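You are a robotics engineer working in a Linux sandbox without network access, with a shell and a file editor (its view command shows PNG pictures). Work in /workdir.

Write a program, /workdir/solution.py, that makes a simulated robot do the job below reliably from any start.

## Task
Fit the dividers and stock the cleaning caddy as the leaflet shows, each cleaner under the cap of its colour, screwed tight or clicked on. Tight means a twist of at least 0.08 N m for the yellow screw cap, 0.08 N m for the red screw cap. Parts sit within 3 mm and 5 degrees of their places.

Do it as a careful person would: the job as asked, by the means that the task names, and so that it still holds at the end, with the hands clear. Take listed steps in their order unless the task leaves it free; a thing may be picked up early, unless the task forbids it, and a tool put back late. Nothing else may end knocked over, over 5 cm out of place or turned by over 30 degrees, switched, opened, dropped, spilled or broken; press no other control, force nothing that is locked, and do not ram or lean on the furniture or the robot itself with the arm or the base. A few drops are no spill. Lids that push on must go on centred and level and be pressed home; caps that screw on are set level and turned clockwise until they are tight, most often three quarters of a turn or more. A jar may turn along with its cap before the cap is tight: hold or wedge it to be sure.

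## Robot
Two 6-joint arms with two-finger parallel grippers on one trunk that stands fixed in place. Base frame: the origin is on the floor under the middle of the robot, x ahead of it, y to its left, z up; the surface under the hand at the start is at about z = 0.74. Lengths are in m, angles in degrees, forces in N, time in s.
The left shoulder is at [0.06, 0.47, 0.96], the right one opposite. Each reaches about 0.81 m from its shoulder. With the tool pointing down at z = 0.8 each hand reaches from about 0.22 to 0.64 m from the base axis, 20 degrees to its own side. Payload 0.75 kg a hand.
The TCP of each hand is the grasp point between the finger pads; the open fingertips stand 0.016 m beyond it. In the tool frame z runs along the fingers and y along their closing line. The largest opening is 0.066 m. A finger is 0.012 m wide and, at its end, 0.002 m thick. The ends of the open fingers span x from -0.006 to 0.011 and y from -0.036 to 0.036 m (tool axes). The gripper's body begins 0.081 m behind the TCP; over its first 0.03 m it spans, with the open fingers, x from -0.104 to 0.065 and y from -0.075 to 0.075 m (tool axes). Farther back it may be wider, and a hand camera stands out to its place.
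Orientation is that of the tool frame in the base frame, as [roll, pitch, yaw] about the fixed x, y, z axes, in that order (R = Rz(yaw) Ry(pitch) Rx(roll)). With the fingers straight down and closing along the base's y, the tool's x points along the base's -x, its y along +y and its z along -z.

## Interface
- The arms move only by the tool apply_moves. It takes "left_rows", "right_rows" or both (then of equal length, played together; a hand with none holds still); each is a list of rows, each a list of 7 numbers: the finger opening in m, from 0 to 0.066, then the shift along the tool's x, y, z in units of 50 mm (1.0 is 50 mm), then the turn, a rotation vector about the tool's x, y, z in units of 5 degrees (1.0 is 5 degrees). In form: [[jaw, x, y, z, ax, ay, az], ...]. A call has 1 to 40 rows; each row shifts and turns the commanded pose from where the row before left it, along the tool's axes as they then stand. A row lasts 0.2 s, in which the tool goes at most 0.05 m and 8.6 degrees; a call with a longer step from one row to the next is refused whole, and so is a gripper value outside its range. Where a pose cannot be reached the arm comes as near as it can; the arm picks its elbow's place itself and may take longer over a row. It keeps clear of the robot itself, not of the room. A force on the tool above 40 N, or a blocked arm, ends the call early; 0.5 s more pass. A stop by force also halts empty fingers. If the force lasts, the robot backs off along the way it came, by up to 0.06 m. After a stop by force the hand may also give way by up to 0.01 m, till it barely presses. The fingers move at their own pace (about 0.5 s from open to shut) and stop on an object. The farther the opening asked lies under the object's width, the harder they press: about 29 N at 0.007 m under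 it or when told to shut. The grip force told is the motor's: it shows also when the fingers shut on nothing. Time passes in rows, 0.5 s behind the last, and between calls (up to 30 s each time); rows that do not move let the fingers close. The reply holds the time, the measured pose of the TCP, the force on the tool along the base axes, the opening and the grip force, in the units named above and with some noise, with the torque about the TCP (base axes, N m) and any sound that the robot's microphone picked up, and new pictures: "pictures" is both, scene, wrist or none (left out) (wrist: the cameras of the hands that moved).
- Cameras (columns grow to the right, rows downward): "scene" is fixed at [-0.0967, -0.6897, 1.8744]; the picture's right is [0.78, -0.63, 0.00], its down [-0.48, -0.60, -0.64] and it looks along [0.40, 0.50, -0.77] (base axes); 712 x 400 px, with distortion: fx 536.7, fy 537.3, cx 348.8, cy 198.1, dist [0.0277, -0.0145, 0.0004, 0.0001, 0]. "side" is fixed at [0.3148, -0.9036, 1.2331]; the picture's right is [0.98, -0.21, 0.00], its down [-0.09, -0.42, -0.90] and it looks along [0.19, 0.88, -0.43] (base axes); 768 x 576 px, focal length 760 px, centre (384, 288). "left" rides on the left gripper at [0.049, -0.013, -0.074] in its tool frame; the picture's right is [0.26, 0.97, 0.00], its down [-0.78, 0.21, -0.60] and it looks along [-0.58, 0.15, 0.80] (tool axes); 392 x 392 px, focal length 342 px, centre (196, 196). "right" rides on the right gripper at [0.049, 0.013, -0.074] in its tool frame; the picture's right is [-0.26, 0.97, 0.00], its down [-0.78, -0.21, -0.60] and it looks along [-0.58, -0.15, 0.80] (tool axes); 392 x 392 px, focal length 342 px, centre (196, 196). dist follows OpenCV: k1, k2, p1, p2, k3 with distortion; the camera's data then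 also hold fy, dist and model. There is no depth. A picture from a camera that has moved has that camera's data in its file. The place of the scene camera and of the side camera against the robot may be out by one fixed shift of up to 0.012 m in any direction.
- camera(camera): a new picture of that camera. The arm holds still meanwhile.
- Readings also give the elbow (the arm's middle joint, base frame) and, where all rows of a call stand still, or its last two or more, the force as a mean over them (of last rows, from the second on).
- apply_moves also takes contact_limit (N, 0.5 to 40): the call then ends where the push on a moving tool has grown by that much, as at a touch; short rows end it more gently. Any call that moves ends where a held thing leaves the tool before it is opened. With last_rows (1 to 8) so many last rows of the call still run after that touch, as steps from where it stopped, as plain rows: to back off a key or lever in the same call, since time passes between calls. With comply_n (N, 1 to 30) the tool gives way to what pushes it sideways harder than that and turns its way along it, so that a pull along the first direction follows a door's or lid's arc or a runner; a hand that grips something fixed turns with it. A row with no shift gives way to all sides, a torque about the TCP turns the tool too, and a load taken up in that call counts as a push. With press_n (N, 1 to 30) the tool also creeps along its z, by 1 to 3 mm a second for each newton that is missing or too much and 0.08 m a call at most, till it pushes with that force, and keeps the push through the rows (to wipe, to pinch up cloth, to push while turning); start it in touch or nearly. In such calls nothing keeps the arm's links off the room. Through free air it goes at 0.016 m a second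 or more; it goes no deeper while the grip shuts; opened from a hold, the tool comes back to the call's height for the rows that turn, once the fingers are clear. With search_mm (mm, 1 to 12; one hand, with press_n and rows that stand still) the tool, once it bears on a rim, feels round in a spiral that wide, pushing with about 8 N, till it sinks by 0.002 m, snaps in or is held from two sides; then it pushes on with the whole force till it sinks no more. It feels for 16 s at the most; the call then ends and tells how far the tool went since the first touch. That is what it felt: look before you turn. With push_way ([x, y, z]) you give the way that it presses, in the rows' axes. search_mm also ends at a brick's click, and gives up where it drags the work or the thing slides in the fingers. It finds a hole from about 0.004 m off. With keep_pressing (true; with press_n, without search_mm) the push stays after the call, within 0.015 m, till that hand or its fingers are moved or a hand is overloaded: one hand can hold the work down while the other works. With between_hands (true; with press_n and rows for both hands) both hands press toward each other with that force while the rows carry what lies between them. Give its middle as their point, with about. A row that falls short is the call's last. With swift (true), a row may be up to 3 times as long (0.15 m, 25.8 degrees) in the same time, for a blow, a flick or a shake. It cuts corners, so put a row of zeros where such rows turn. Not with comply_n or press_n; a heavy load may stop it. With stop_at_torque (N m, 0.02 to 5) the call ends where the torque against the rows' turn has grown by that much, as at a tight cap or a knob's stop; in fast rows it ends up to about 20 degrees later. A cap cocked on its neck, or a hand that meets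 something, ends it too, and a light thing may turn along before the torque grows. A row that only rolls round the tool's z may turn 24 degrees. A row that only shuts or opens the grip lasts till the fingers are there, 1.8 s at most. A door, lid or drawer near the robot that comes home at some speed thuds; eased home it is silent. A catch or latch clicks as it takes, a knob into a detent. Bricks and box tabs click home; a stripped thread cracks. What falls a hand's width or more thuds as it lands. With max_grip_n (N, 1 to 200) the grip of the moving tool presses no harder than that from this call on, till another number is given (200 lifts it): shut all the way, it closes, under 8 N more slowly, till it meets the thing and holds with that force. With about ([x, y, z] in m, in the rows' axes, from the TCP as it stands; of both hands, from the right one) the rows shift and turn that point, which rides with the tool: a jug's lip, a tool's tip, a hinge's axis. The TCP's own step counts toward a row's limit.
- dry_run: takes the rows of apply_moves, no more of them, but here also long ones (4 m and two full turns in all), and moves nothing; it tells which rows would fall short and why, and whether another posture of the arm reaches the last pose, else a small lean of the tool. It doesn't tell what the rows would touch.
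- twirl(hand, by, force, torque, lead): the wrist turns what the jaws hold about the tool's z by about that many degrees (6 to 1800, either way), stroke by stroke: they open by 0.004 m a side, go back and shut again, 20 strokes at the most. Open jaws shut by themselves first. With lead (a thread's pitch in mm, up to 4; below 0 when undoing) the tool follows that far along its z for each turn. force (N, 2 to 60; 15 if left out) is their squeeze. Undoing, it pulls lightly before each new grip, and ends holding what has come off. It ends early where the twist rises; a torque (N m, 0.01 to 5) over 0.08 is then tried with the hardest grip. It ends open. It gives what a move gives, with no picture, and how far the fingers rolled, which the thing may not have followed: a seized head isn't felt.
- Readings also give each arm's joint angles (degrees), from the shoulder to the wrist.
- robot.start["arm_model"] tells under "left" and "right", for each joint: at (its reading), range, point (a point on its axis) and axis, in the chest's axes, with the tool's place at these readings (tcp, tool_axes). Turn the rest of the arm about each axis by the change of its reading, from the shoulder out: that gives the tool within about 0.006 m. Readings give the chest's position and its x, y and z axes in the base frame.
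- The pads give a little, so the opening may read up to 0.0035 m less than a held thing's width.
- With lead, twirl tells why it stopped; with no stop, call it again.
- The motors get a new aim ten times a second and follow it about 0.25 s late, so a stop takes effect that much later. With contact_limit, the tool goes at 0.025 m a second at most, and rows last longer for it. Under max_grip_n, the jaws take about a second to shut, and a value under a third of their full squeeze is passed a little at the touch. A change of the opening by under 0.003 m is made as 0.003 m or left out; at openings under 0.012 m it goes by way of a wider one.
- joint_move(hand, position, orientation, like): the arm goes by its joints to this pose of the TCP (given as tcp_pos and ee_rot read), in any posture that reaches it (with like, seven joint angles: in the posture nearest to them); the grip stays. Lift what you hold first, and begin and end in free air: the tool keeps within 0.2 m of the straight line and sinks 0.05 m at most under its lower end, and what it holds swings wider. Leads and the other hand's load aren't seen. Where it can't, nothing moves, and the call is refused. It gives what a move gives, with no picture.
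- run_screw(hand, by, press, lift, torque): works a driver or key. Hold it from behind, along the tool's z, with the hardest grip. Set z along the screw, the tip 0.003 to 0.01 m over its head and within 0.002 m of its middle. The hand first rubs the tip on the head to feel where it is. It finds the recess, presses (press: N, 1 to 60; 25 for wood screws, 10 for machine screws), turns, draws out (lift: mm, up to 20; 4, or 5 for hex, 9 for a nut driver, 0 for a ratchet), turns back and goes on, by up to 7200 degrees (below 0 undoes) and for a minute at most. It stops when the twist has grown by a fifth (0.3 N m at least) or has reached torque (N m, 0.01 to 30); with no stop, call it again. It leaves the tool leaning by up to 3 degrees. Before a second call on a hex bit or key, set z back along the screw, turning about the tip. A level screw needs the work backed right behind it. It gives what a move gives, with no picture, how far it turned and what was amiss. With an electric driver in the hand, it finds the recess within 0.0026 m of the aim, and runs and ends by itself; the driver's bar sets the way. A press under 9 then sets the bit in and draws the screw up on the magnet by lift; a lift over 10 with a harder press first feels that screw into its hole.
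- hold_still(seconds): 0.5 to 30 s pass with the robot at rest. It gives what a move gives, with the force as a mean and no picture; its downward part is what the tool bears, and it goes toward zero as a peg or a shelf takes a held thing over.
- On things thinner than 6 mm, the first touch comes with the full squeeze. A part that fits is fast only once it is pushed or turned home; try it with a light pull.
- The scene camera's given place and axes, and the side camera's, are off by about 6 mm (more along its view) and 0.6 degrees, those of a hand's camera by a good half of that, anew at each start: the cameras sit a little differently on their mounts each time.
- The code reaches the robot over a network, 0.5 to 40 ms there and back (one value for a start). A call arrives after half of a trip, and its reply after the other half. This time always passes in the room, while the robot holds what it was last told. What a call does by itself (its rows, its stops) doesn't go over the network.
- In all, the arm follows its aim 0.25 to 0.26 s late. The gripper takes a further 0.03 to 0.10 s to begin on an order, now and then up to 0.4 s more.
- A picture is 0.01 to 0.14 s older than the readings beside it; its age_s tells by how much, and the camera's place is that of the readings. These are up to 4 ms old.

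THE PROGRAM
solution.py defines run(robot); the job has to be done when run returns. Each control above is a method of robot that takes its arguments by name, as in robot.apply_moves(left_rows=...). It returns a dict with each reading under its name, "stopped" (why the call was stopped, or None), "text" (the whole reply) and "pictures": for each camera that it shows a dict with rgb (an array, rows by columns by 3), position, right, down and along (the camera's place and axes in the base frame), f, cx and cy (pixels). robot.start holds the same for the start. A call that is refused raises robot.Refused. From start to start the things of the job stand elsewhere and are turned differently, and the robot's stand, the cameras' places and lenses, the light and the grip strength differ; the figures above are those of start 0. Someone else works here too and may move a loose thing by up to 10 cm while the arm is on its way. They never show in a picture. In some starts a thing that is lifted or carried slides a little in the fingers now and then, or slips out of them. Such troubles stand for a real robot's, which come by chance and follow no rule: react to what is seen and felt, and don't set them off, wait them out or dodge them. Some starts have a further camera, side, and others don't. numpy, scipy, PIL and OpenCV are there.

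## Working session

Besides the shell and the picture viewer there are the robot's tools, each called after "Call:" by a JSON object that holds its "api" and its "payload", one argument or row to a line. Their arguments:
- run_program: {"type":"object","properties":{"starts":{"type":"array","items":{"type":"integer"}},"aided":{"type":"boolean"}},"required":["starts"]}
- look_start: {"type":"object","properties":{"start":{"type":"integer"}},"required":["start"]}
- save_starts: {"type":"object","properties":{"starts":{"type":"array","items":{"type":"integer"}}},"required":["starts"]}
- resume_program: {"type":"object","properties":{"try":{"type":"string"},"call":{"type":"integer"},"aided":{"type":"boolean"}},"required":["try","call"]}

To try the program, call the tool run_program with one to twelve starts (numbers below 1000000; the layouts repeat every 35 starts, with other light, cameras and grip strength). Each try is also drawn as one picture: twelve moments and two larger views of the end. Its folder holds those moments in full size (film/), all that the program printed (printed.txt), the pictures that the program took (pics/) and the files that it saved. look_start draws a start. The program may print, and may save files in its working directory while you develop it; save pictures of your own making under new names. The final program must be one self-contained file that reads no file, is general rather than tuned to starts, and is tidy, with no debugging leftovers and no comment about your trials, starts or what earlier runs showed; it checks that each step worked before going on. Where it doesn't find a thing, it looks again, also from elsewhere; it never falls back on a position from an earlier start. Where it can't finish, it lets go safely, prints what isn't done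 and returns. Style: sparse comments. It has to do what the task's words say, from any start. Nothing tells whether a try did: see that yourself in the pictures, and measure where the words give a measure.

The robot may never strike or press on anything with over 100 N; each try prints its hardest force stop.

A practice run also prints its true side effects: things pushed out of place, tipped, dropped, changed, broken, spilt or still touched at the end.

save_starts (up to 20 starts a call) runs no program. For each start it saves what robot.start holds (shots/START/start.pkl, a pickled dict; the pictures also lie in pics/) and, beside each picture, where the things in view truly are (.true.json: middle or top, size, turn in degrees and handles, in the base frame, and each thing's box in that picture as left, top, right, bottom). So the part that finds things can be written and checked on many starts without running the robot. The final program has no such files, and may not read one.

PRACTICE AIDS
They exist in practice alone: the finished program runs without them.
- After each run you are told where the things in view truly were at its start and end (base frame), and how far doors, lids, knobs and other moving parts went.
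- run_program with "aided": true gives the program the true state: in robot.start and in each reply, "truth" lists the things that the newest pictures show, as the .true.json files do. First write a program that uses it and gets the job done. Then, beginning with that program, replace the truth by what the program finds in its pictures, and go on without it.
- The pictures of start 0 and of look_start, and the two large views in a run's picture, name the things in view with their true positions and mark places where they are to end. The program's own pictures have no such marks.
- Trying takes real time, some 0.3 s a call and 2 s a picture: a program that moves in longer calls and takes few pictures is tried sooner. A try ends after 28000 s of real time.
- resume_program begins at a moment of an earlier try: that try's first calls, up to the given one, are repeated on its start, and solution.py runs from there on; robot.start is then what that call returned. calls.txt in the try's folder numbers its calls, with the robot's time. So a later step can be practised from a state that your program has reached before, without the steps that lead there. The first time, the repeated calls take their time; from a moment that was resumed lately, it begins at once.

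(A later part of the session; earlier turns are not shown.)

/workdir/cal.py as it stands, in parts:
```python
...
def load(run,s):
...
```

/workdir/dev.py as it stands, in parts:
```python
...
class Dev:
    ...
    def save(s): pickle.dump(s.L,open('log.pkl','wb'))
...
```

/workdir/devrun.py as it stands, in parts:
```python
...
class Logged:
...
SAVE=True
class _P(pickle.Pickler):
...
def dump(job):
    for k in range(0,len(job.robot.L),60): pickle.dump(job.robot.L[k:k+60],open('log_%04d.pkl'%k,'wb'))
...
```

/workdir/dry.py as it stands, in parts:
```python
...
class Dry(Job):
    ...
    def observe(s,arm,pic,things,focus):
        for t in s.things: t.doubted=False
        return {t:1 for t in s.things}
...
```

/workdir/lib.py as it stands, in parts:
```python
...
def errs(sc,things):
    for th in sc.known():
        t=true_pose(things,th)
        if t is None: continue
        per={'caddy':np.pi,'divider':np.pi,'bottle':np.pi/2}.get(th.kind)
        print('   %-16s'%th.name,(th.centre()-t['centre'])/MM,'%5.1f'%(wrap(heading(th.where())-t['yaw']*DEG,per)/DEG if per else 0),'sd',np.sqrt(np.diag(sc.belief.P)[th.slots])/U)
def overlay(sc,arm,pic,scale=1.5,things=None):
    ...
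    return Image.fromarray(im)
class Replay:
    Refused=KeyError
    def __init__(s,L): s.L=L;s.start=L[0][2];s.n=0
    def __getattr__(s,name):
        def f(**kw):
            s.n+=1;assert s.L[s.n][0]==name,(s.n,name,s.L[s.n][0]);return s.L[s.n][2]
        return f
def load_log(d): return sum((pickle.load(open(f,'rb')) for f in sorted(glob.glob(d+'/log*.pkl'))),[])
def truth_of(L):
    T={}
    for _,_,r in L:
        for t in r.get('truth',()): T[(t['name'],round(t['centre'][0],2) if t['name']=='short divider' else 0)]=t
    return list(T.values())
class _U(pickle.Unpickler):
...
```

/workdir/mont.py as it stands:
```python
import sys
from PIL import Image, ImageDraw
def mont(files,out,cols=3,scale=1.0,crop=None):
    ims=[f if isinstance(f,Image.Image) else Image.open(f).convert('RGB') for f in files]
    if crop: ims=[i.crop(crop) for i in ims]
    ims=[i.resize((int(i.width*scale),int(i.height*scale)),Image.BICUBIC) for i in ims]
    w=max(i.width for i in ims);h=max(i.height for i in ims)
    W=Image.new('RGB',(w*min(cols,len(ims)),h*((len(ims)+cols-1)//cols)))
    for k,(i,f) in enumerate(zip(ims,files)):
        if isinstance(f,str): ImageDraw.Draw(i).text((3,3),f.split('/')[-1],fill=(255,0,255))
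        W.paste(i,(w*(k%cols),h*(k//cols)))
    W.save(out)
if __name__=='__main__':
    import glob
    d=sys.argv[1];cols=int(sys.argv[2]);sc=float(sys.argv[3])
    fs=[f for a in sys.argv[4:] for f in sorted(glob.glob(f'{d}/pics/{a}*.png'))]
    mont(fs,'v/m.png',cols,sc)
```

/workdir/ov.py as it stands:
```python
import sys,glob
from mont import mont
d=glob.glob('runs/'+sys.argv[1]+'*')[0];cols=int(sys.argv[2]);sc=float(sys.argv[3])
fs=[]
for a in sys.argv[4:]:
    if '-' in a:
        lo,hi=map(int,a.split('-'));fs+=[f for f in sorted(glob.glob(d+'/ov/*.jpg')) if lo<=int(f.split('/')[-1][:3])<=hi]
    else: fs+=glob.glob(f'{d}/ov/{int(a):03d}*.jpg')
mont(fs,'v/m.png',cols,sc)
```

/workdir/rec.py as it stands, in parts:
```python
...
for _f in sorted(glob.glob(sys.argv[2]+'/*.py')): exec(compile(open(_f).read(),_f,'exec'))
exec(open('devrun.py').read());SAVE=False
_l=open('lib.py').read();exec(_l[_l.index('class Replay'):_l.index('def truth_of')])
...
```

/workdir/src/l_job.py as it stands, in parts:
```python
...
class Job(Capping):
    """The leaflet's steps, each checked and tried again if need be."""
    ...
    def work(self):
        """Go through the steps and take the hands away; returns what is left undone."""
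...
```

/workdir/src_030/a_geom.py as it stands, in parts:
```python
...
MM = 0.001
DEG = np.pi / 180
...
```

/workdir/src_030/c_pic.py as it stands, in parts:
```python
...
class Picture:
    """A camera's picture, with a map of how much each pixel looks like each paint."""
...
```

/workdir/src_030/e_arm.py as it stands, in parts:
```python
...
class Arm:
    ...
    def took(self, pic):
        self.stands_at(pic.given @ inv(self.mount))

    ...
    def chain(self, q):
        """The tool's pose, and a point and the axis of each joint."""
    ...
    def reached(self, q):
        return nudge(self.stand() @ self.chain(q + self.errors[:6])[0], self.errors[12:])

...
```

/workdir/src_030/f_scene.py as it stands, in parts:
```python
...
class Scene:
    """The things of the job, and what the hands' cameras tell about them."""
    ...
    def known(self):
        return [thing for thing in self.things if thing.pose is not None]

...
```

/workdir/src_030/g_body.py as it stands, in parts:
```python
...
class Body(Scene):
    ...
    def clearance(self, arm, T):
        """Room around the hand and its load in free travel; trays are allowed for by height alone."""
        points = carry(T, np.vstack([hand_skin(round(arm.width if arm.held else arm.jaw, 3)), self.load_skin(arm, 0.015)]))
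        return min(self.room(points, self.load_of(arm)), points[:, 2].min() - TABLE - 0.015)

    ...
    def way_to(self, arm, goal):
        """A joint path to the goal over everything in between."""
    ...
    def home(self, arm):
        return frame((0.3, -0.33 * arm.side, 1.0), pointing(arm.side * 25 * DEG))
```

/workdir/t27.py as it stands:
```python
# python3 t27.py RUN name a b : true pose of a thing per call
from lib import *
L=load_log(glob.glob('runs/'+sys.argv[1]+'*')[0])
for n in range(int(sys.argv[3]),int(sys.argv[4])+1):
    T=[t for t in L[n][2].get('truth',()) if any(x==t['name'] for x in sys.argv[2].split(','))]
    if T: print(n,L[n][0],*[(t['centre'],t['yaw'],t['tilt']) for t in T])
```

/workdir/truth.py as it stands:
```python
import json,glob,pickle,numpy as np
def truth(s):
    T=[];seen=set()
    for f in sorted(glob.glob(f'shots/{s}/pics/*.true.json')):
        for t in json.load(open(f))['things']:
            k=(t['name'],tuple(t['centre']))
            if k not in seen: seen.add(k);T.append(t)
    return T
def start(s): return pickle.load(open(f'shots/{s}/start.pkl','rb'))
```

```bash
cd /workdir && cat > t29.py <<'E'
# python3 t29.py RUN arm a b : joints per call
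from lib import *
L=load_log(glob.glob('runs/'+sys.argv[1]+'*')[0]);h=sys.argv[2]
for n in range(int(sys.argv[3]),int(sys.argv[4])+1):
    name,kw,r=L[n]
    if name!='camera' and (h+'_rows' in kw or kw.get('hand')==h):
        print(n,name,r[h+'_tcp_pos'],r[h+'_ee_rot'],r[h+'_joint angles'],r[h+'_contact_force'],[l for l in r['text'].split('\n') if 'joints allow' in l or 'short' in l])
        if len(sys.argv)>5: print(np.array(kw.get(h+'_rows',[])))
E
python3 t29.py 030_start50 right 138 162; python3 t29.py 030_start50 right 148 148 1; python3 t29.py 030_start46 right 172 205;  python3 t27.py 030_start50 "yellow bottle,cleaning caddy" 138 162; grep -A1 "^\[14[158]\]" runs/030_start50/printed.txt
```

```text
138 apply_moves [0.4933, -0.5004, 0.827] [178.5, 21.5, -89.5] [-13.2, 31.1, 0.0, 94.1, 22.9, 63.6, -116.0] [1.5, -1.2, 10.0] ["right joints allow a turn about the tool's z of: [290.0, -50.0]"]
139 apply_moves [0.4935, -0.5007, 0.8558] [178.7, 21.3, -89.2] [-13.2, 28.1, 0.0, 92.9, 22.1, 67.3, -114.4] [-0.5, 0.1, -5.8] ["right joints allow a turn about the tool's z of: [290.0, -60.0]"]
141 apply_moves [0.3486, 0.0892, 0.8949] [-180.0, 17.6, -90.3] [60.0, 53.3, 0.0, 37.8, 9.0, 73.7, -31.1] [0.3, 0.1, -0.7] ["right joints allow a turn about the tool's z of: [200.0, -140.0]"]
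145 apply_moves [0.3454, 0.0904, 0.9021] [178.4, 17.1, -91.3] [60.0, 54.9, 0.0, 33.4, 9.7, 77.6, -29.8] [-5.0, -7.8, -4.2] ["right joints allow a turn about the tool's z of: [200.0, -140.0]"]
148 apply_moves [0.3486, 0.1067, 0.882] [-178.6, 21.7, -90.0] [60.6, 54.1, 0.0, 39.7, 10.0, 66.7, -31.6] [-1.5, -2.4, 30.9] ["right joints allow a turn about the tool's z of: [200.0, -140.0]"]
151 apply_moves [0.3534, 0.0934, 0.826] [175.6, 22.3, -93.6] [58.0, 56.0, 0.0, 47.2, 16.5, 60.1, -35.4] [1.2, -0.1, 16.7] ["right joints allow a turn about the tool's z of: [210.0, -140.0]"]
152 apply_moves [0.351, 0.0937, 0.8257] [176.0, 22.3, -92.3] [58.3, 55.8, 0.0, 47.4, 16.4, 60.1, -36.4] [0.9, -0.5, 14.9] ["right joints allow a turn about the tool's z of: [210.0, -140.0]"]
153 apply_moves [0.3497, 0.0945, 0.826] [175.9, 22.2, -92.5] [58.4, 55.9, 0.0, 47.3, 16.5, 60.2, -36.1] [1.6, -0.6, 13.9] ["right joints allow a turn about the tool's z of: [210.0, -140.0]"]
156 apply_moves [0.3495, 0.0951, 0.8253] [176.7, 22.9, -93.4] [58.7, 54.9, 0.0, 49.5, 16.0, 57.7, -35.1] [3.8, 1.6, 9.0] ["right joints allow a turn about the tool's z of: [210.0, -140.0]"]
157 apply_moves [0.3483, 0.0935, 0.8265] [176.7, 21.7, -92.9] [58.8, 55.2, 0.0, 48.5, 15.1, 59.5, -34.7] [-0.9, -3.4, -2.0] ["right joints allow a turn about the tool's z of: [210.0, -140.0]"]
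160 apply_moves [0.3485, 0.0943, 0.8252] [177.0, 23.4, -93.9] [58.8, 54.0, 0.0, 51.5, 16.0, 56.0, -34.8] [5.4, 4.8, 4.5] ["right joints allow a turn about the tool's z of: [210.0, -140.0]"]
161 apply_moves [0.3471, 0.0947, 0.8252] [177.0, 23.2, -93.5] [58.9, 54.0, 0.0, 51.3, 16.0, 56.3, -35.0] [-3.5, -7.8, 9.0] ["right joints allow a turn about the tool's z of: [210.0, -140.0]"]
162 apply_moves [0.3468, 0.0953, 0.8253] [177.0, 23.5, -93.5] [58.9, 54.0, 0.0, 51.6, 16.2, 55.9, -35.2] [0.9, 0.0, 12.2] ["right joints allow a turn about the tool's z of: [210.0, -140.0]"]
148 apply_moves [0.3486, 0.1067, 0.882] [-178.6, 21.7, -90.0] [60.6, 54.1, 0.0, 39.7, 10.0, 66.7, -31.6] [-1.5, -2.4, 30.9] ["right joints allow a turn about the tool's z of: [200.0, -140.0]"]
[[  0.00   0.01  -0.05  -0.02   0.21  -0.15  -0.05]
 [  0.00   0.13   0.02   0.39  -0.07   0.14   0.03]
 [  0.00   0.15   0.01   0.41  -0.07   0.15   0.04]
 [  0.00   0.06   0.00   0.22   0.01  -0.01   0.01]
 [  0.00   0.06   0.00   0.22   0.01  -0.01   0.01]
 [  0.00   0.06  -0.00   0.22   0.02  -0.01   0.01]]
172 apply_moves [0.544, -0.4575, 0.8272] [-176.9, 21.9, -90.1] [-7.5, 35.4, 0.0, 86.4, 25.6, 60.5, -110.0] [0.7, -0.7, 6.3] ["right joints allow a turn about the tool's z of: [280.0, -60.0]"]
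173 apply_moves [0.5428, -0.4578, 0.8544] [-177.4, 22.0, -90.2] [-7.5, 32.8, 0.0, 85.1, 24.6, 64.4, -108.1] [0.7, 0.1, -6.2] ["right joints allow a turn about the tool's z of: [280.0, -60.0]"]
175 apply_moves [0.3319, 0.1161, 0.9073] [-179.7, 23.6, -88.5] [61.7, 52.9, 0.0, 37.7, 11.9, 69.0, -32.1] [1.8, 0.2, -1.6] ["right joints allow a turn about the tool's z of: [200.0, -140.0]"]
179 apply_moves [0.3186, -0.0259, 0.8851] [178.1, 11.4, -110.1] [58.1, 29.2, 0.0, 82.7, 5.0, 57.4, -14.3] [-3.4, -4.3, -3.3] ["right joints allow a turn about the tool's z of: [190.0, -160.0]"]
185 apply_moves [0.3181, -0.0208, 0.9173] [177.5, 12.0, -109.8] [58.2, 27.6, 0.0, 79.0, 5.6, 62.4, -14.4] [0.0, 1.1, -5.2] ["right joints allow a turn about the tool's z of: [190.0, -160.0]"]
186 joint_move [0.3184, -0.0206, 0.9165] [177.4, 12.1, -109.7] [58.2, 27.6, 0.0, 79.2, 5.7, 62.1, -14.6] [1.7, 1.1, -1.8] []
189 apply_moves [0.3011, -0.3195, 1.0001] [177.4, 2.3, -153.3] [30.2, -14.4, 0.0, 117.1, 2.6, 74.9, 2.9] [4.4, 2.3, -1.9] ["right joints allow a turn about the tool's z of: [170.0, -170.0]"]
193 apply_moves [0.3327, 0.1108, 0.8976] [178.6, 23.1, -91.7] [61.3, 52.1, 0.0, 40.9, 12.4, 67.3, -30.2] [-4.7, -7.2, -4.1] ["right joints allow a turn about the tool's z of: [200.0, -140.0]"]
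198 apply_moves [0.3325, 0.0894, 0.8973] [179.3, 12.8, -90.4] [62.0, 57.3, 0.0, 28.8, 6.5, 82.9, -27.9] [-4.5, -7.5, -3.2] ["right joints allow a turn about the tool's z of: [200.0, -140.0]"]
201 apply_moves [0.3314, 0.0893, 0.8995] [179.4, 12.1, -90.4] [62.2, 58.3, 0.0, 26.3, 6.1, 85.0, -27.5] [-3.9, -7.9, -3.4] ["right joints allow a turn about the tool's z of: [200.0, -140.0]"]
202 apply_moves [0.3304, 0.0906, 0.8994] [179.5, 12.7, -90.1] [62.2, 57.4, 0.0, 28.2, 6.3, 83.4, -27.9] [-4.0, -8.1, -2.2] ["right joints allow a turn about the tool's z of: [200.0, -140.0]"]
205 apply_moves [0.3349, 0.096, 0.8371] [179.5, 11.6, -90.4] [62.3, 62.9, 0.0, 29.1, 5.9, 78.0, -28.1] [-0.6, -0.4, -0.6] ["right joints allow a turn about the tool's z of: [200.0, -140.0]"]
138 apply_moves ([0.299, 0.028, 0.771], -91.0, 0) ([0.492, -0.505, 0.8], -90.0, 0)
139 apply_moves ([0.299, 0.028, 0.771], -91.0, 0) ([0.492, -0.505, 0.829], -90.0, 0)
140 apply_moves ([0.299, 0.028, 0.771], -91.0, 0) ([0.492, -0.505, 0.829], -90.0, 0)
141 apply_moves ([0.299, 0.028, 0.771], -91.0, 0) ([0.343, 0.093, 0.866], -92.0, 1)
142 camera ([0.299, 0.028, 0.771], -91.0, 0) ([0.343, 0.093, 0.866], -92.0, 1)
143 camera ([0.299, 0.028, 0.771], -91.0, 0) ([0.343, 0.094, 0.865], -92.0, 1)
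144 apply_moves ([0.299, 0.028, 0.771], -91.0, 0) ([0.343, 0.094, 0.865], -92.0, 1)
145 apply_moves ([0.299, 0.028, 0.771], -91.0, 0) ([0.339, 0.094, 0.873], -92.0, 1)
146 camera ([0.299, 0.028, 0.771], -91.0, 0) ([0.339, 0.094, 0.873], -92.0, 1)
147 camera ([0.299, 0.028, 0.771], -91.0, 0) ([0.339, 0.094, 0.873], -92.0, 1)
148 apply_moves ([0.301, 0.037, 0.773], -93.0, 2) ([0.344, 0.111, 0.856], -93.0, 6)
149 camera ([0.301, 0.037, 0.773], -93.0, 2) ([0.344, 0.111, 0.856], -93.0, 6)
150 camera ([0.303, 0.038, 0.779], -93.0, 7) ([0.348, 0.11, 0.855], -93.0, 7)
151 apply_moves ([0.314, 0.035, 0.771], -92.0, 0) ([0.347, 0.097, 0.8], -94.0, 0)
152 apply_moves ([0.314, 0.034, 0.771], -92.0, 0) ([0.345, 0.098, 0.8], -93.0, 0)
153 apply_moves ([0.313, 0.034, 0.771], -92.0, 0) ([0.344, 0.098, 0.8], -93.0, 0)
154 camera ([0.313, 0.034, 0.771], -92.0, 0) ([0.344, 0.098, 0.8], -93.0, 0)
155 camera ([0.313, 0.034, 0.771], -92.0, 0) ([0.344, 0.098, 0.8], -93.0, 0)
156 apply_moves ([0.313, 0.034, 0.771], -92.0, 0) ([0.344, 0.099, 0.8], -94.0, 0)
157 apply_moves ([0.313, 0.034, 0.771], -92.0, 0) ([0.342, 0.097, 0.801], -93.0, 1)
158 camera ([0.313, 0.034, 0.771], -92.0, 0) ([0.342, 0.097, 0.801], -93.0, 1)
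159 camera ([0.313, 0.034, 0.771], -92.0, 0) ([0.342, 0.097, 0.801], -93.0, 1)
160 apply_moves ([0.312, 0.034, 0.771], -92.0, 0) ([0.343, 0.098, 0.8], -94.0, 0)
161 apply_moves ([0.311, 0.033, 0.771], -92.0, 0) ([0.341, 0.099, 0.8], -94.0, 0)
162 apply_moves ([0.31, 0.033, 0.771], -91.0, 0) ([0.341, 0.099, 0.8], -94.0, 0)
[141] 181s 33  r [0.3486, 0.0892, 0.8949] w0.0518 g32.5 F[0.3, 0.1, -0.7]  
   [142] left sees yellow_cap:0.94 green_cap:1.00 purple_cap:1.00 yellow_bot:0.95 caddy:0.60 short_divi:0.94
--
[145] 185s 1  r [0.3454, 0.0904, 0.9021] w0.0518 g33.2 F[-5.0, -7.8, -4.2]  
   [146] left sees yellow_cap:1.00 yellow_bot:0.81 long_divid:0.86 short_divi:0.87 caddy:0.23
--
[148] 188s 6  r [0.3486, 0.1067, 0.882] w0.0528 g33.2 F[-1.5, -2.4, 30.9]  
        miss [  4.66  13.75  47.87   4.39  -2.47   0.47] sag [  0.08  -1.30  -1.00  -0.52   0.70  -0.26]
```

```bash
cd /workdir && python3 ov.py 030_start50 3 1.2 142 143 146 147 154 158
```

```text
(no output)
```

View /workdir/v/m.png

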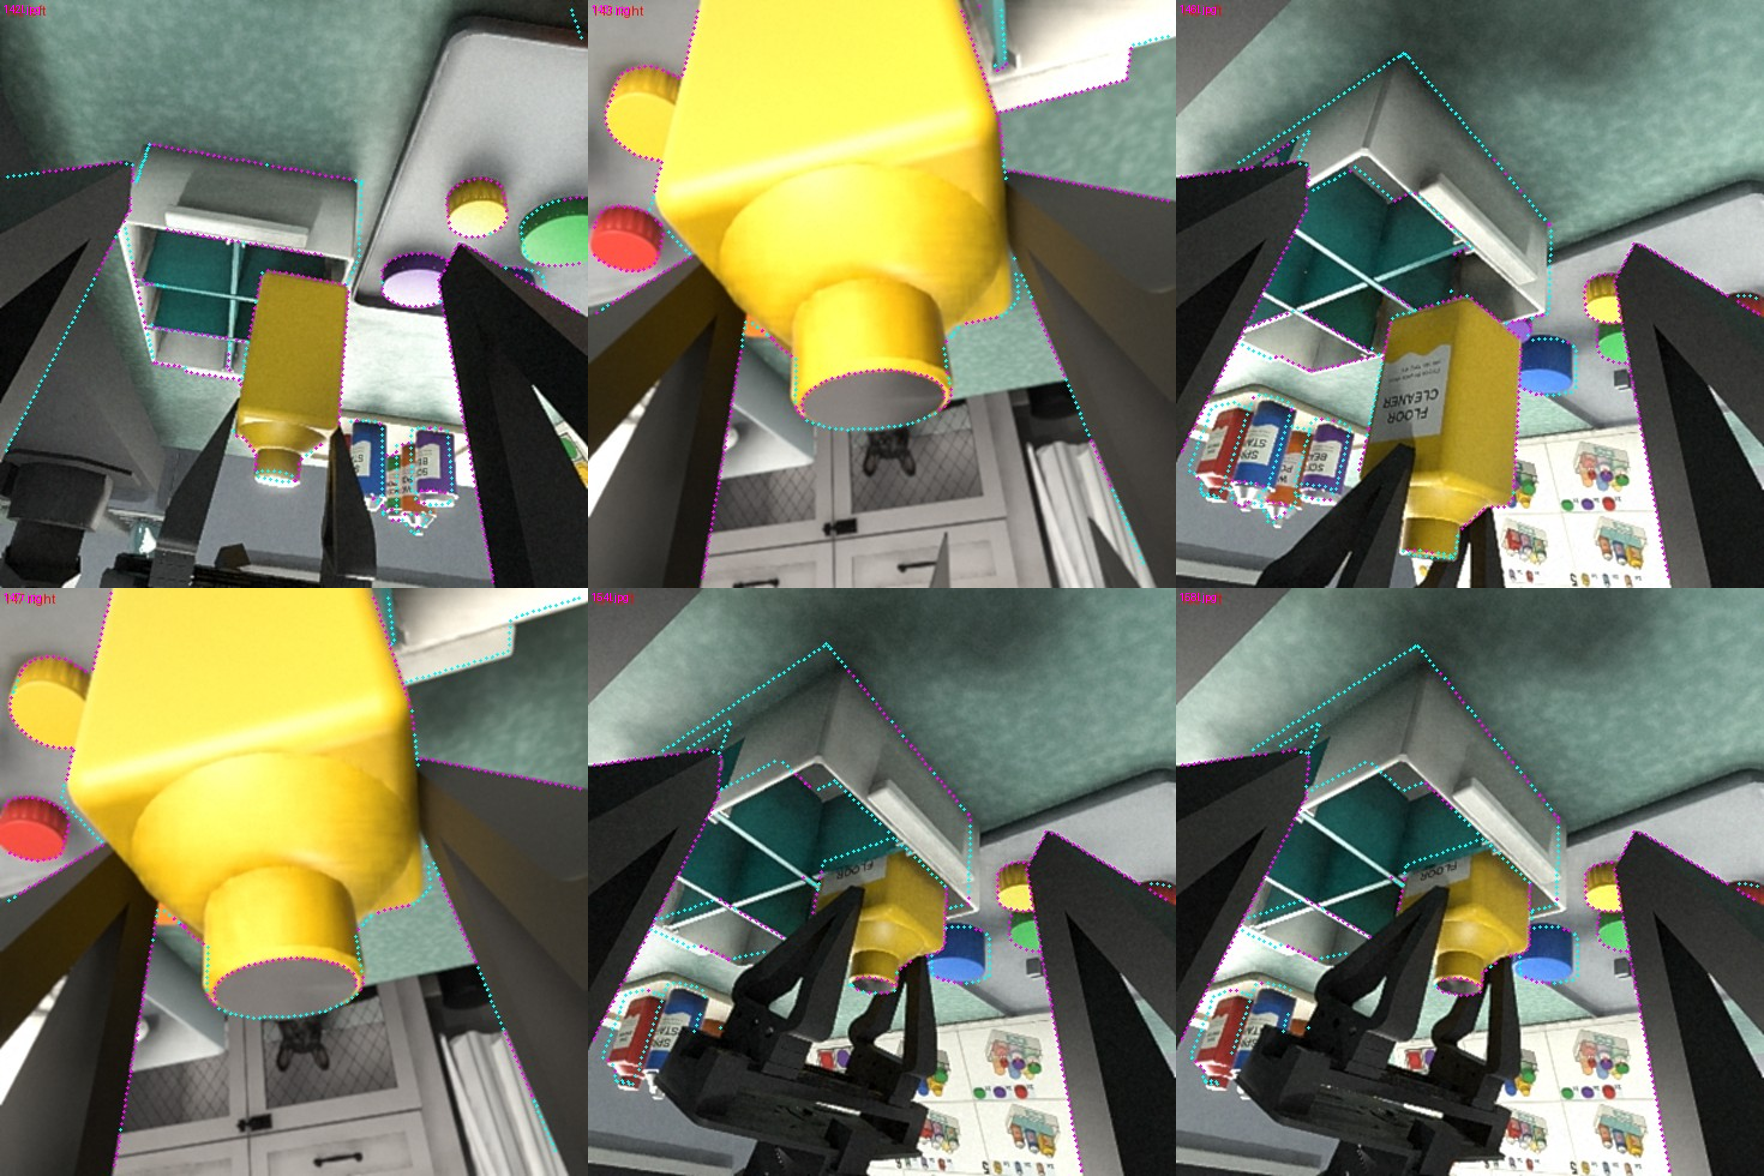

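```bash
cd /workdir && cat > at.py <<'E'
# python3 at.py RUN SRCDIR calls... : pickles the job's state just before each of these calls -> v/at_RUN_N.pkl
import glob,sys,pickle,io,contextlib
for _f in sorted(glob.glob(sys.argv[2]+'/*.py')): exec(compile(open(_f).read(),_f,'exec'))
exec(open('devrun.py').read());SAVE=False
_l=open('lib.py').read();exec(_l[_l.index('class Replay'):_l.index('def truth_of')])
d=glob.glob('runs/'+sys.argv[1]+'*')[0];L=load_log(d);want=list(map(int,sys.argv[3:]))
class R2(Replay):
    def __getattr__(s,name):
        if s.n+1 in want: _P(open(f'v/at_{sys.argv[1]}_{s.n+1}.pkl','wb')).dump(job)
        if s.n+1>=max(want): sys.exit()
        return Replay.__getattr__(s,name)
job=Job(Logged(R2(L)))
with contextlib.redirect_stdout(io.StringIO()): job.work()
E
cat >> lib.py <<'E'
def load_at(run,n): return _U(open(f'/workdir/v/at_{run}_{n}.pkl','rb')).load()
E
sleep 200; cat v/rec46.txt v/rec50.txt; time OMP_NUM_THREADS=1 python3 at.py 030_start46 src_030 175 178 179
```

```text
724 of 728 calls 953 ops
1305 of 1309 calls 1698 ops
real	0m36.045s
user	0m35.781s
sys	0m0.292s
```

```bash
cd /workdir && OMP_NUM_THREADS=1 python3 at.py 030_start50 src_030 142 146 154 492 530 & cd /workdir && cat > t30.py <<'E'
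from lib import *
job=load_at('030_start46',178);arm=job.right
L=load_log('runs/030_start46')
print(arm.q/DEG,arm.sag/DEG,arm.errors[:6]/DEG)
path=job.way_to(arm,job.home(arm))
for q in path:
    T=arm.reached(q);print(q/DEG,T[:3,3]/MM,'%.1f'%(job.clearance(arm,T)/MM),arm.chain(q)[0][:3,3]/MM)
print(np.array(L[179][1]['right_rows']))
print(L[179][2]['text'])
E
python3 t30.py; python3 t27.py 030_start46 "yellow bottle,cleaning caddy" 175 181; wait
```

```text
[ 61.70  52.92  37.83  11.96  68.92 -32.01] [  0.12   0.44   0.39  -0.20   0.02   0.07] [ -0.11   0.43  -0.31  -2.44   2.48   1.74]
[ 61.23  45.52  50.50  10.75  64.19 -29.38] [334.45  79.27 903.78] 21.4 [330.14  91.70 911.14]
[ 60.71  39.80  59.67   9.49  61.35 -26.34] [332.46  55.10 909.51] 26.4 [328.39  67.41 916.39]
[ 60.10  34.87  67.15   8.25  59.53 -23.15] [330.47  30.94 915.23] 31.8 [326.57  43.17 921.65]
[ 59.41  30.42  73.54   7.08  58.39 -19.92] [328.47   6.79 920.94] 37.2 [324.71  18.97 926.91]
[ 58.62  26.29  79.16   6.00  57.79 -16.75] [326.46 -17.35 926.65] 40.0 [322.84  -5.19 932.17]
[ 57.71  22.40  84.17   5.04  57.62 -13.69] [324.46 -41.48 932.36] 40.0 [320.96 -29.32 937.44]
[ 56.67  18.69  88.69   4.21  57.82 -10.79] [322.45 -65.61 938.05] 40.0 [319.10 -53.43 942.71]
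[ 55.48  15.12  92.80   3.53  58.33  -8.07] [320.44 -89.73 943.75] 40.0 [317.25 -77.51 947.98]
[ 54.13  11.67  96.55   2.98  59.13  -5.58] [318.43 -113.84 949.44] 40.0 [315.43 -101.56 953.27]
[ 52.59   8.32  99.97   2.58  60.17  -3.34] [316.41 -137.95 955.12] 40.0 [313.64 -125.60 958.56]
[ 50.83   5.06 103.08   2.30  61.44  -1.36] [314.40 -162.06 960.81] 40.0 [311.90 -149.63 963.87]
[ 48.85   1.89 105.91   2.14  62.91   0.34] [312.38 -186.16 966.49] 40.0 [310.20 -173.65 969.19]
[ 46.60  -1.18 108.45   2.08  64.56   1.73] [310.37 -210.26 972.17] 40.0 [308.57 -197.66 974.52]
[ 44.06  -4.14 110.72   2.10  66.39   2.80] [308.35 -234.36 977.85] 40.0 [307.00 -221.67 979.86]
[ 41.20  -6.98 112.71   2.19  68.36   3.54] [306.33 -258.46 983.52] 40.0 [305.49 -245.70 985.21]
[ 37.99  -9.66 114.41   2.31  70.46   3.91] [304.31 -282.55 989.20] 40.0 [304.07 -269.75 990.58]
[ 34.41 -12.16 115.82   2.46  72.68   3.92] [302.29 -306.64 994.87] 40.0 [302.72 -293.84 995.96]
[ 30.43 -14.43 116.91   2.61  74.97   3.54] [300.27 -330.74 1000.55] 40.0 [301.45 -317.98 1001.34]
[[  0.00   0.27  -0.00  -0.61   0.48   0.00   0.69]
 [  0.00   0.41   0.02  -0.28   0.24   0.24   0.70]
 [  0.00   0.42  -0.01  -0.27   0.22   0.24   0.69]
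 [  0.00   0.42  -0.04  -0.26   0.20   0.23   0.70]
 [  0.00   0.42  -0.07  -0.25   0.19   0.23   0.70]
 [  0.00   0.42  -0.10  -0.24   0.18   0.23   0.70]
 [  0.00   0.46  -0.12  -0.23   0.14   0.35   0.70]
 [  0.00   0.41  -0.16  -0.22   0.15   0.23   0.71]
 [  0.00   0.41  -0.19  -0.21   0.14   0.23   0.71]
 [  0.00   0.40  -0.22  -0.20   0.12   0.22   0.71]
 [  0.00   0.38  -0.24  -0.19   0.11   0.22   0.71]
 [  0.00   0.37  -0.27  -0.18   0.10   0.22   0.71]
 [  0.00   0.36  -0.29  -0.17   0.09   0.21   0.71]
 [  0.00   0.34  -0.31  -0.16   0.07   0.21   0.72]
 [  0.00   0.32  -0.33  -0.16   0.04   0.21   0.73]
 [  0.00   0.30  -0.35  -0.15   0.02   0.20   0.73]
 [  0.00   0.28  -0.38  -0.15   0.05   0.19   0.71]
 [  0.00   0.25  -0.39  -0.14   0.04   0.19   0.65]]
t: 243.8
left_tcp_pos: [0.2992, 0.342, 0.9983]
left_ee_rot: [177.1, -1.4, 153.5]
left_contact_force: [0.2, 0.3, -0.6]
left_wrist_torque: [-0.06, -0.04, 0.03]
left_grip_width: 0.0659
left_grasp_force: 0.1
left_joint angles: [30.2, -14.1, 0.0, 117.2, -2.8, 78.6, 4.2]
left_elbow: [0.0468, 0.478, 1.2649]
right_tcp_pos: [0.3186, -0.0259, 0.8851]
right_ee_rot: [178.1, 11.4, -110.1]
right_contact_force: [-3.4, -4.3, -3.3]
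right_wrist_torque: [0.05, -0.09, 0.0]
right_grip_width: 0.0518
right_grasp_force: 32.2
right_joint angles: [58.1, 29.2, 0.0, 82.7, 5.0, 57.4, -14.3]
right_elbow: [0.165, -0.3019, 1.1931]
right joints allow a turn about the tool's z of: [190.0, -160.0]
chest position: [0.0001, -0.0, 0.9599]
chest axes: [[1.0, 0.0, 0.0], [0.0, 1.0, 0.0], [0.0, 0.0, 1.0]]
stops so far: 1
stopped in row 8 (right hand): the arm was blocked; the commanded pose is now the measured one
175 apply_moves ([0.304, 0.04, 0.771], -89.0, 0) ([0.337, 0.109, 0.875], -89.0, 1)
176 camera ([0.304, 0.04, 0.771], -89.0, 0) ([0.337, 0.109, 0.875], -89.0, 1)
177 camera ([0.304, 0.04, 0.771], -89.0, 0) ([0.337, 0.109, 0.873], -89.0, 1)
178 apply_moves ([0.304, 0.04, 0.771], -89.0, 0) ([0.337, 0.109, 0.873], -89.0, 1)
179 apply_moves ([0.301, 0.017, 0.771], -93.0, 0) ([0.323, -0.035, 0.857], -110.0, 1)
180 camera ([0.301, 0.017, 0.771], -93.0, 0) ([0.323, -0.034, 0.856], -110.0, 1)
181 apply_moves ([0.301, 0.017, 0.771], -93.0, 0) ([0.322, -0.033, 0.856], -110.0, 1)
```

```bash
cd /workdir && cat > t31.py <<'E'
from lib import *
R=[]
for d in sys.argv[1:]:
    L=load_log('runs/'+d);last=L[0][2]
    for n,(name,kw,r) in enumerate(L):
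        if 'left_joint angles' not in r: continue
        for h in('left','right'):
            if h+'_rows' in kw:
                a,b=last[h+'_joint angles'],r[h+'_joint angles'];k=len(kw[h+'_rows'])
                R.append(((a[1]-b[1])/(k*.2+.25),d,n,h,k,a[1],b[1],a[3],b[3],round(r['t']-last['t']-k*.2,2),r['stopped']))
        last=r
for x in sorted(R,key=lambda x:-x[0])[:25]: print('%.1f'%x[0],*x[1:])
E
python3 t31.py 030_start46 030_start50 029_start43
```

```text
37.7 029_start43 42 right 6 61.1 6.5 29.4 106.8 1.2 None
30.8 029_start43 281 left 6 30.2 -14.5 55.2 117.0 1.5 None
29.6 030_start50 1093 left 10 50.9 -15.8 32.7 117.9 0.6 None
28.1 030_start46 435 right 3 48.8 24.9 41.6 91.5 1.8 None
28.0 030_start46 192 left 6 24.3 -16.3 68.3 141.0 2.3 None
27.9 029_start43 857 left 5 53.5 18.6 28.0 79.7 1.0 None
27.5 030_start50 896 left 9 40.2 -16.2 46.8 118.4 0.6 None
27.3 030_start50 577 left 9 39.7 -16.2 49.7 118.4 0.6 None
27.3 030_start50 684 left 9 39.8 -16.1 48.4 118.5 0.8 None
27.2 030_start50 993 left 9 40.0 -15.8 47.0 117.8 0.8 None
26.8 030_start50 802 left 9 39.0 -15.9 49.8 118.0 0.6 None
26.3 029_start43 13 left 7 27.8 -15.6 69.8 117.8 8.4 None
26.2 030_start50 179 left 6 36.6 -1.4 65.3 121.6 2.2 None
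25.8 030_start46 13 left 7 27.8 -14.8 69.0 117.3 10.0 None
25.7 030_start50 15 left 7 27.3 -15.1 69.9 117.2 1.0 None
24.6 030_start46 714 left 4 49.3 23.5 38.4 72.7 1.4 None
24.3 030_start50 242 left 8 46.0 1.0 42.7 118.6 2.3 None
24.1 029_start43 867 right 9 33.7 -15.8 56.6 117.8 0.6 None
24.0 029_start43 811 right 9 34.0 -15.1 56.3 117.5 0.9 None
23.8 030_start50 1261 left 4 49.0 24.0 39.5 72.5 1.5 None
23.7 030_start50 1305 right 8 28.8 -15.0 65.1 117.3 0.6 None
23.7 030_start50 1193 left 9 32.9 -15.6 72.1 117.6 1.8 None
23.6 030_start50 1270 right 8 28.7 -15.0 65.4 117.3 1.1 None
23.6 029_start43 642 right 4 29.0 4.2 71.8 113.9 1.3 None
23.5 030_start46 64 right 15 60.2 -16.1 30.4 118.1 0.8 None
```

```bash
cd /workdir && cat > t32.py <<'E'
from lib import *
run,n=sys.argv[1],int(sys.argv[2])
job=load_at(run,n);L=load_log('runs/'+run);h=L[n][1]['camera'];arm=getattr(job,h)
pic=Picture(L[n][2]['pictures'][h],arm.gains);arm.took(pic)
f=Scene.fit
def fit(s,arm,pic,node,within=None):
    r=f(s,arm,pic,node,within)
    if r[2]: print('  fit %-16s share %.2f n %d'%(node.name,r[2].share,r[2].points),r[2].step/U,'sd',np.sqrt(np.diag(r[1]))/U)
    return r
Scene.fit=fit
ims=[overlay(job,arm,pic,2)]
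print({t.name:round(v,2) for t,v in job.observe(arm,pic,job.known(),[job.caddy]+[t for t in job.things if t.parent in job.arms]).items()})
ims+=[overlay(job,arm,pic,2)]+[Image.fromarray((pic.paint[k]*255).astype(np.uint8)).resize((784,784)).convert('RGB') for k in sys.argv[3:]]
errs(job,L[n][2]['truth'])
W=Image.new('RGB',(1568,784*((len(ims)+1)//2)))
for k,im in enumerate(ims): W.paste(im,(784*(k%2),784*(k//2)))
W.save('v/m.png')
E
python3 t32.py 030_start50 146 white teal
```

```text
  fit yellow cap       share 1.00 n 16 [ -1.22   1.04   0.05  -0.15  -0.13   0.02] sd [  2.17   2.31   1.54   0.37   0.57   0.46]
  fit blue cap         share 0.33 n 24 [ -0.25  -0.66   0.64   0.25  -0.07   0.21] sd [  0.67   0.52   1.42   0.30   0.52   0.45]
  fit yellow bottle    share 0.81 n 105 [ -3.31   3.50  -3.44   0.43   0.32  -0.28] sd [  0.98   1.00   1.61   0.36   0.46   0.47]
  fit caddy            share 0.40 n 166 [ -0.30   0.53   0.66   0.05   0.17  -0.17] sd [  0.47   0.69   0.93   0.24   0.21   0.25]
  fit long divider     share 0.86 n 14 [  0.29  -2.64  -1.18  -0.04  -0.09   0.73] sd [  0.48   0.69   0.93   0.24   0.21   0.26]
  fit short divider 1  share 0.87 n 15 [ -0.46   0.39  -0.74   0.06  -0.01  -0.08] sd [  0.45   0.36   0.89   0.20   0.22   0.17]
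  fit blue cap         share 0.38 n 24 [ -0.03  -0.65   0.39   0.22  -0.01  -0.02] sd [  0.45   0.39   0.70   0.26   0.50   0.35]
  fit caddy            share 0.23 n 173 [ -0.19   0.07  -0.29  -0.06  -0.02  -0.03] sd [  0.33   0.23   0.73   0.17   0.20   0.12]
  fit caddy            share 0.58 n 169 [ -2.23   0.56   0.78  -0.28   1.00  -0.80] sd [  5.98   3.34   5.18   0.66   3.39   2.15]
{'yellow cap': np.float64(1.0), 'yellow bottle': np.float64(0.81), 'long divider': np.float64(0.86), 'short divider 1': np.float64(0.87), 'caddy': np.float64(0.23)}
   caddy            [ 16.60   0.70   0.52]  -1.2 sd [  2.09   2.17   0.33   0.11   0.11   0.28]
   long divider     [ 16.28   1.09   0.72]  -1.1 sd [  0.10   0.07   0.09   0.09   0.06   0.04]
   short divider 1  [ 15.91   0.28  -0.12]  -1.1 sd [  0.11   0.21   0.11   0.09   0.15   0.07]
   short divider 2  [ 17.91   0.17   0.50]  -1.2 sd [  0.40   0.40   0.30   0.40   0.40   0.20]
   yellow bottle    [ 15.58  -0.73   1.75]  -0.1 sd [  0.29   0.26   0.39   0.21   0.22   0.33]
   blue can         [ 12.16  -3.73   0.81]   0.0 sd [  2.67   2.55   0.53   0.16   0.12   0.49]
   orange can       [ 11.15  -4.34   1.26]   0.0 sd [  2.92   2.84   0.60   0.13   0.12   0.50]
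   green shaker     [ 10.39  -4.05   0.25]   0.0 sd [  3.18   2.84   0.65   0.13   0.12   0.49]
   purple shaker    [ 12.25  -3.64   0.24]   0.0 sd [  2.68   2.83   0.57   0.14   0.12   0.50]
   red bottle       [ 11.31  -3.92   0.60]  -0.4 sd [  2.90   2.56   0.55   0.14   0.12   0.37]
   yellow cap       [ 19.39  -1.48   1.28]   0.0 sd [  2.16   2.43   0.31   0.19   0.19   0.49]
   blue cap         [ 29.48  -3.09   0.35]   0.0 sd [  2.09   2.60   0.28   0.18   0.18   0.49]
   orange cap       [  5.77   0.47   0.78]   0.0 sd [  2.41   2.45   0.52   0.18   0.19   0.49]
   green cap        [ 23.16  -3.06   1.04]   0.0 sd [  2.15   2.60   0.32   0.16   0.16   0.48]
   purple cap       [ 17.28  -1.50   1.41]   0.0 sd [  2.09   2.40   0.28   0.16   0.16   0.45]
   red cap          [ 23.80  -2.72   0.81]   0.0 sd [  2.25   2.60   0.36   0.18   0.19   0.49]
```

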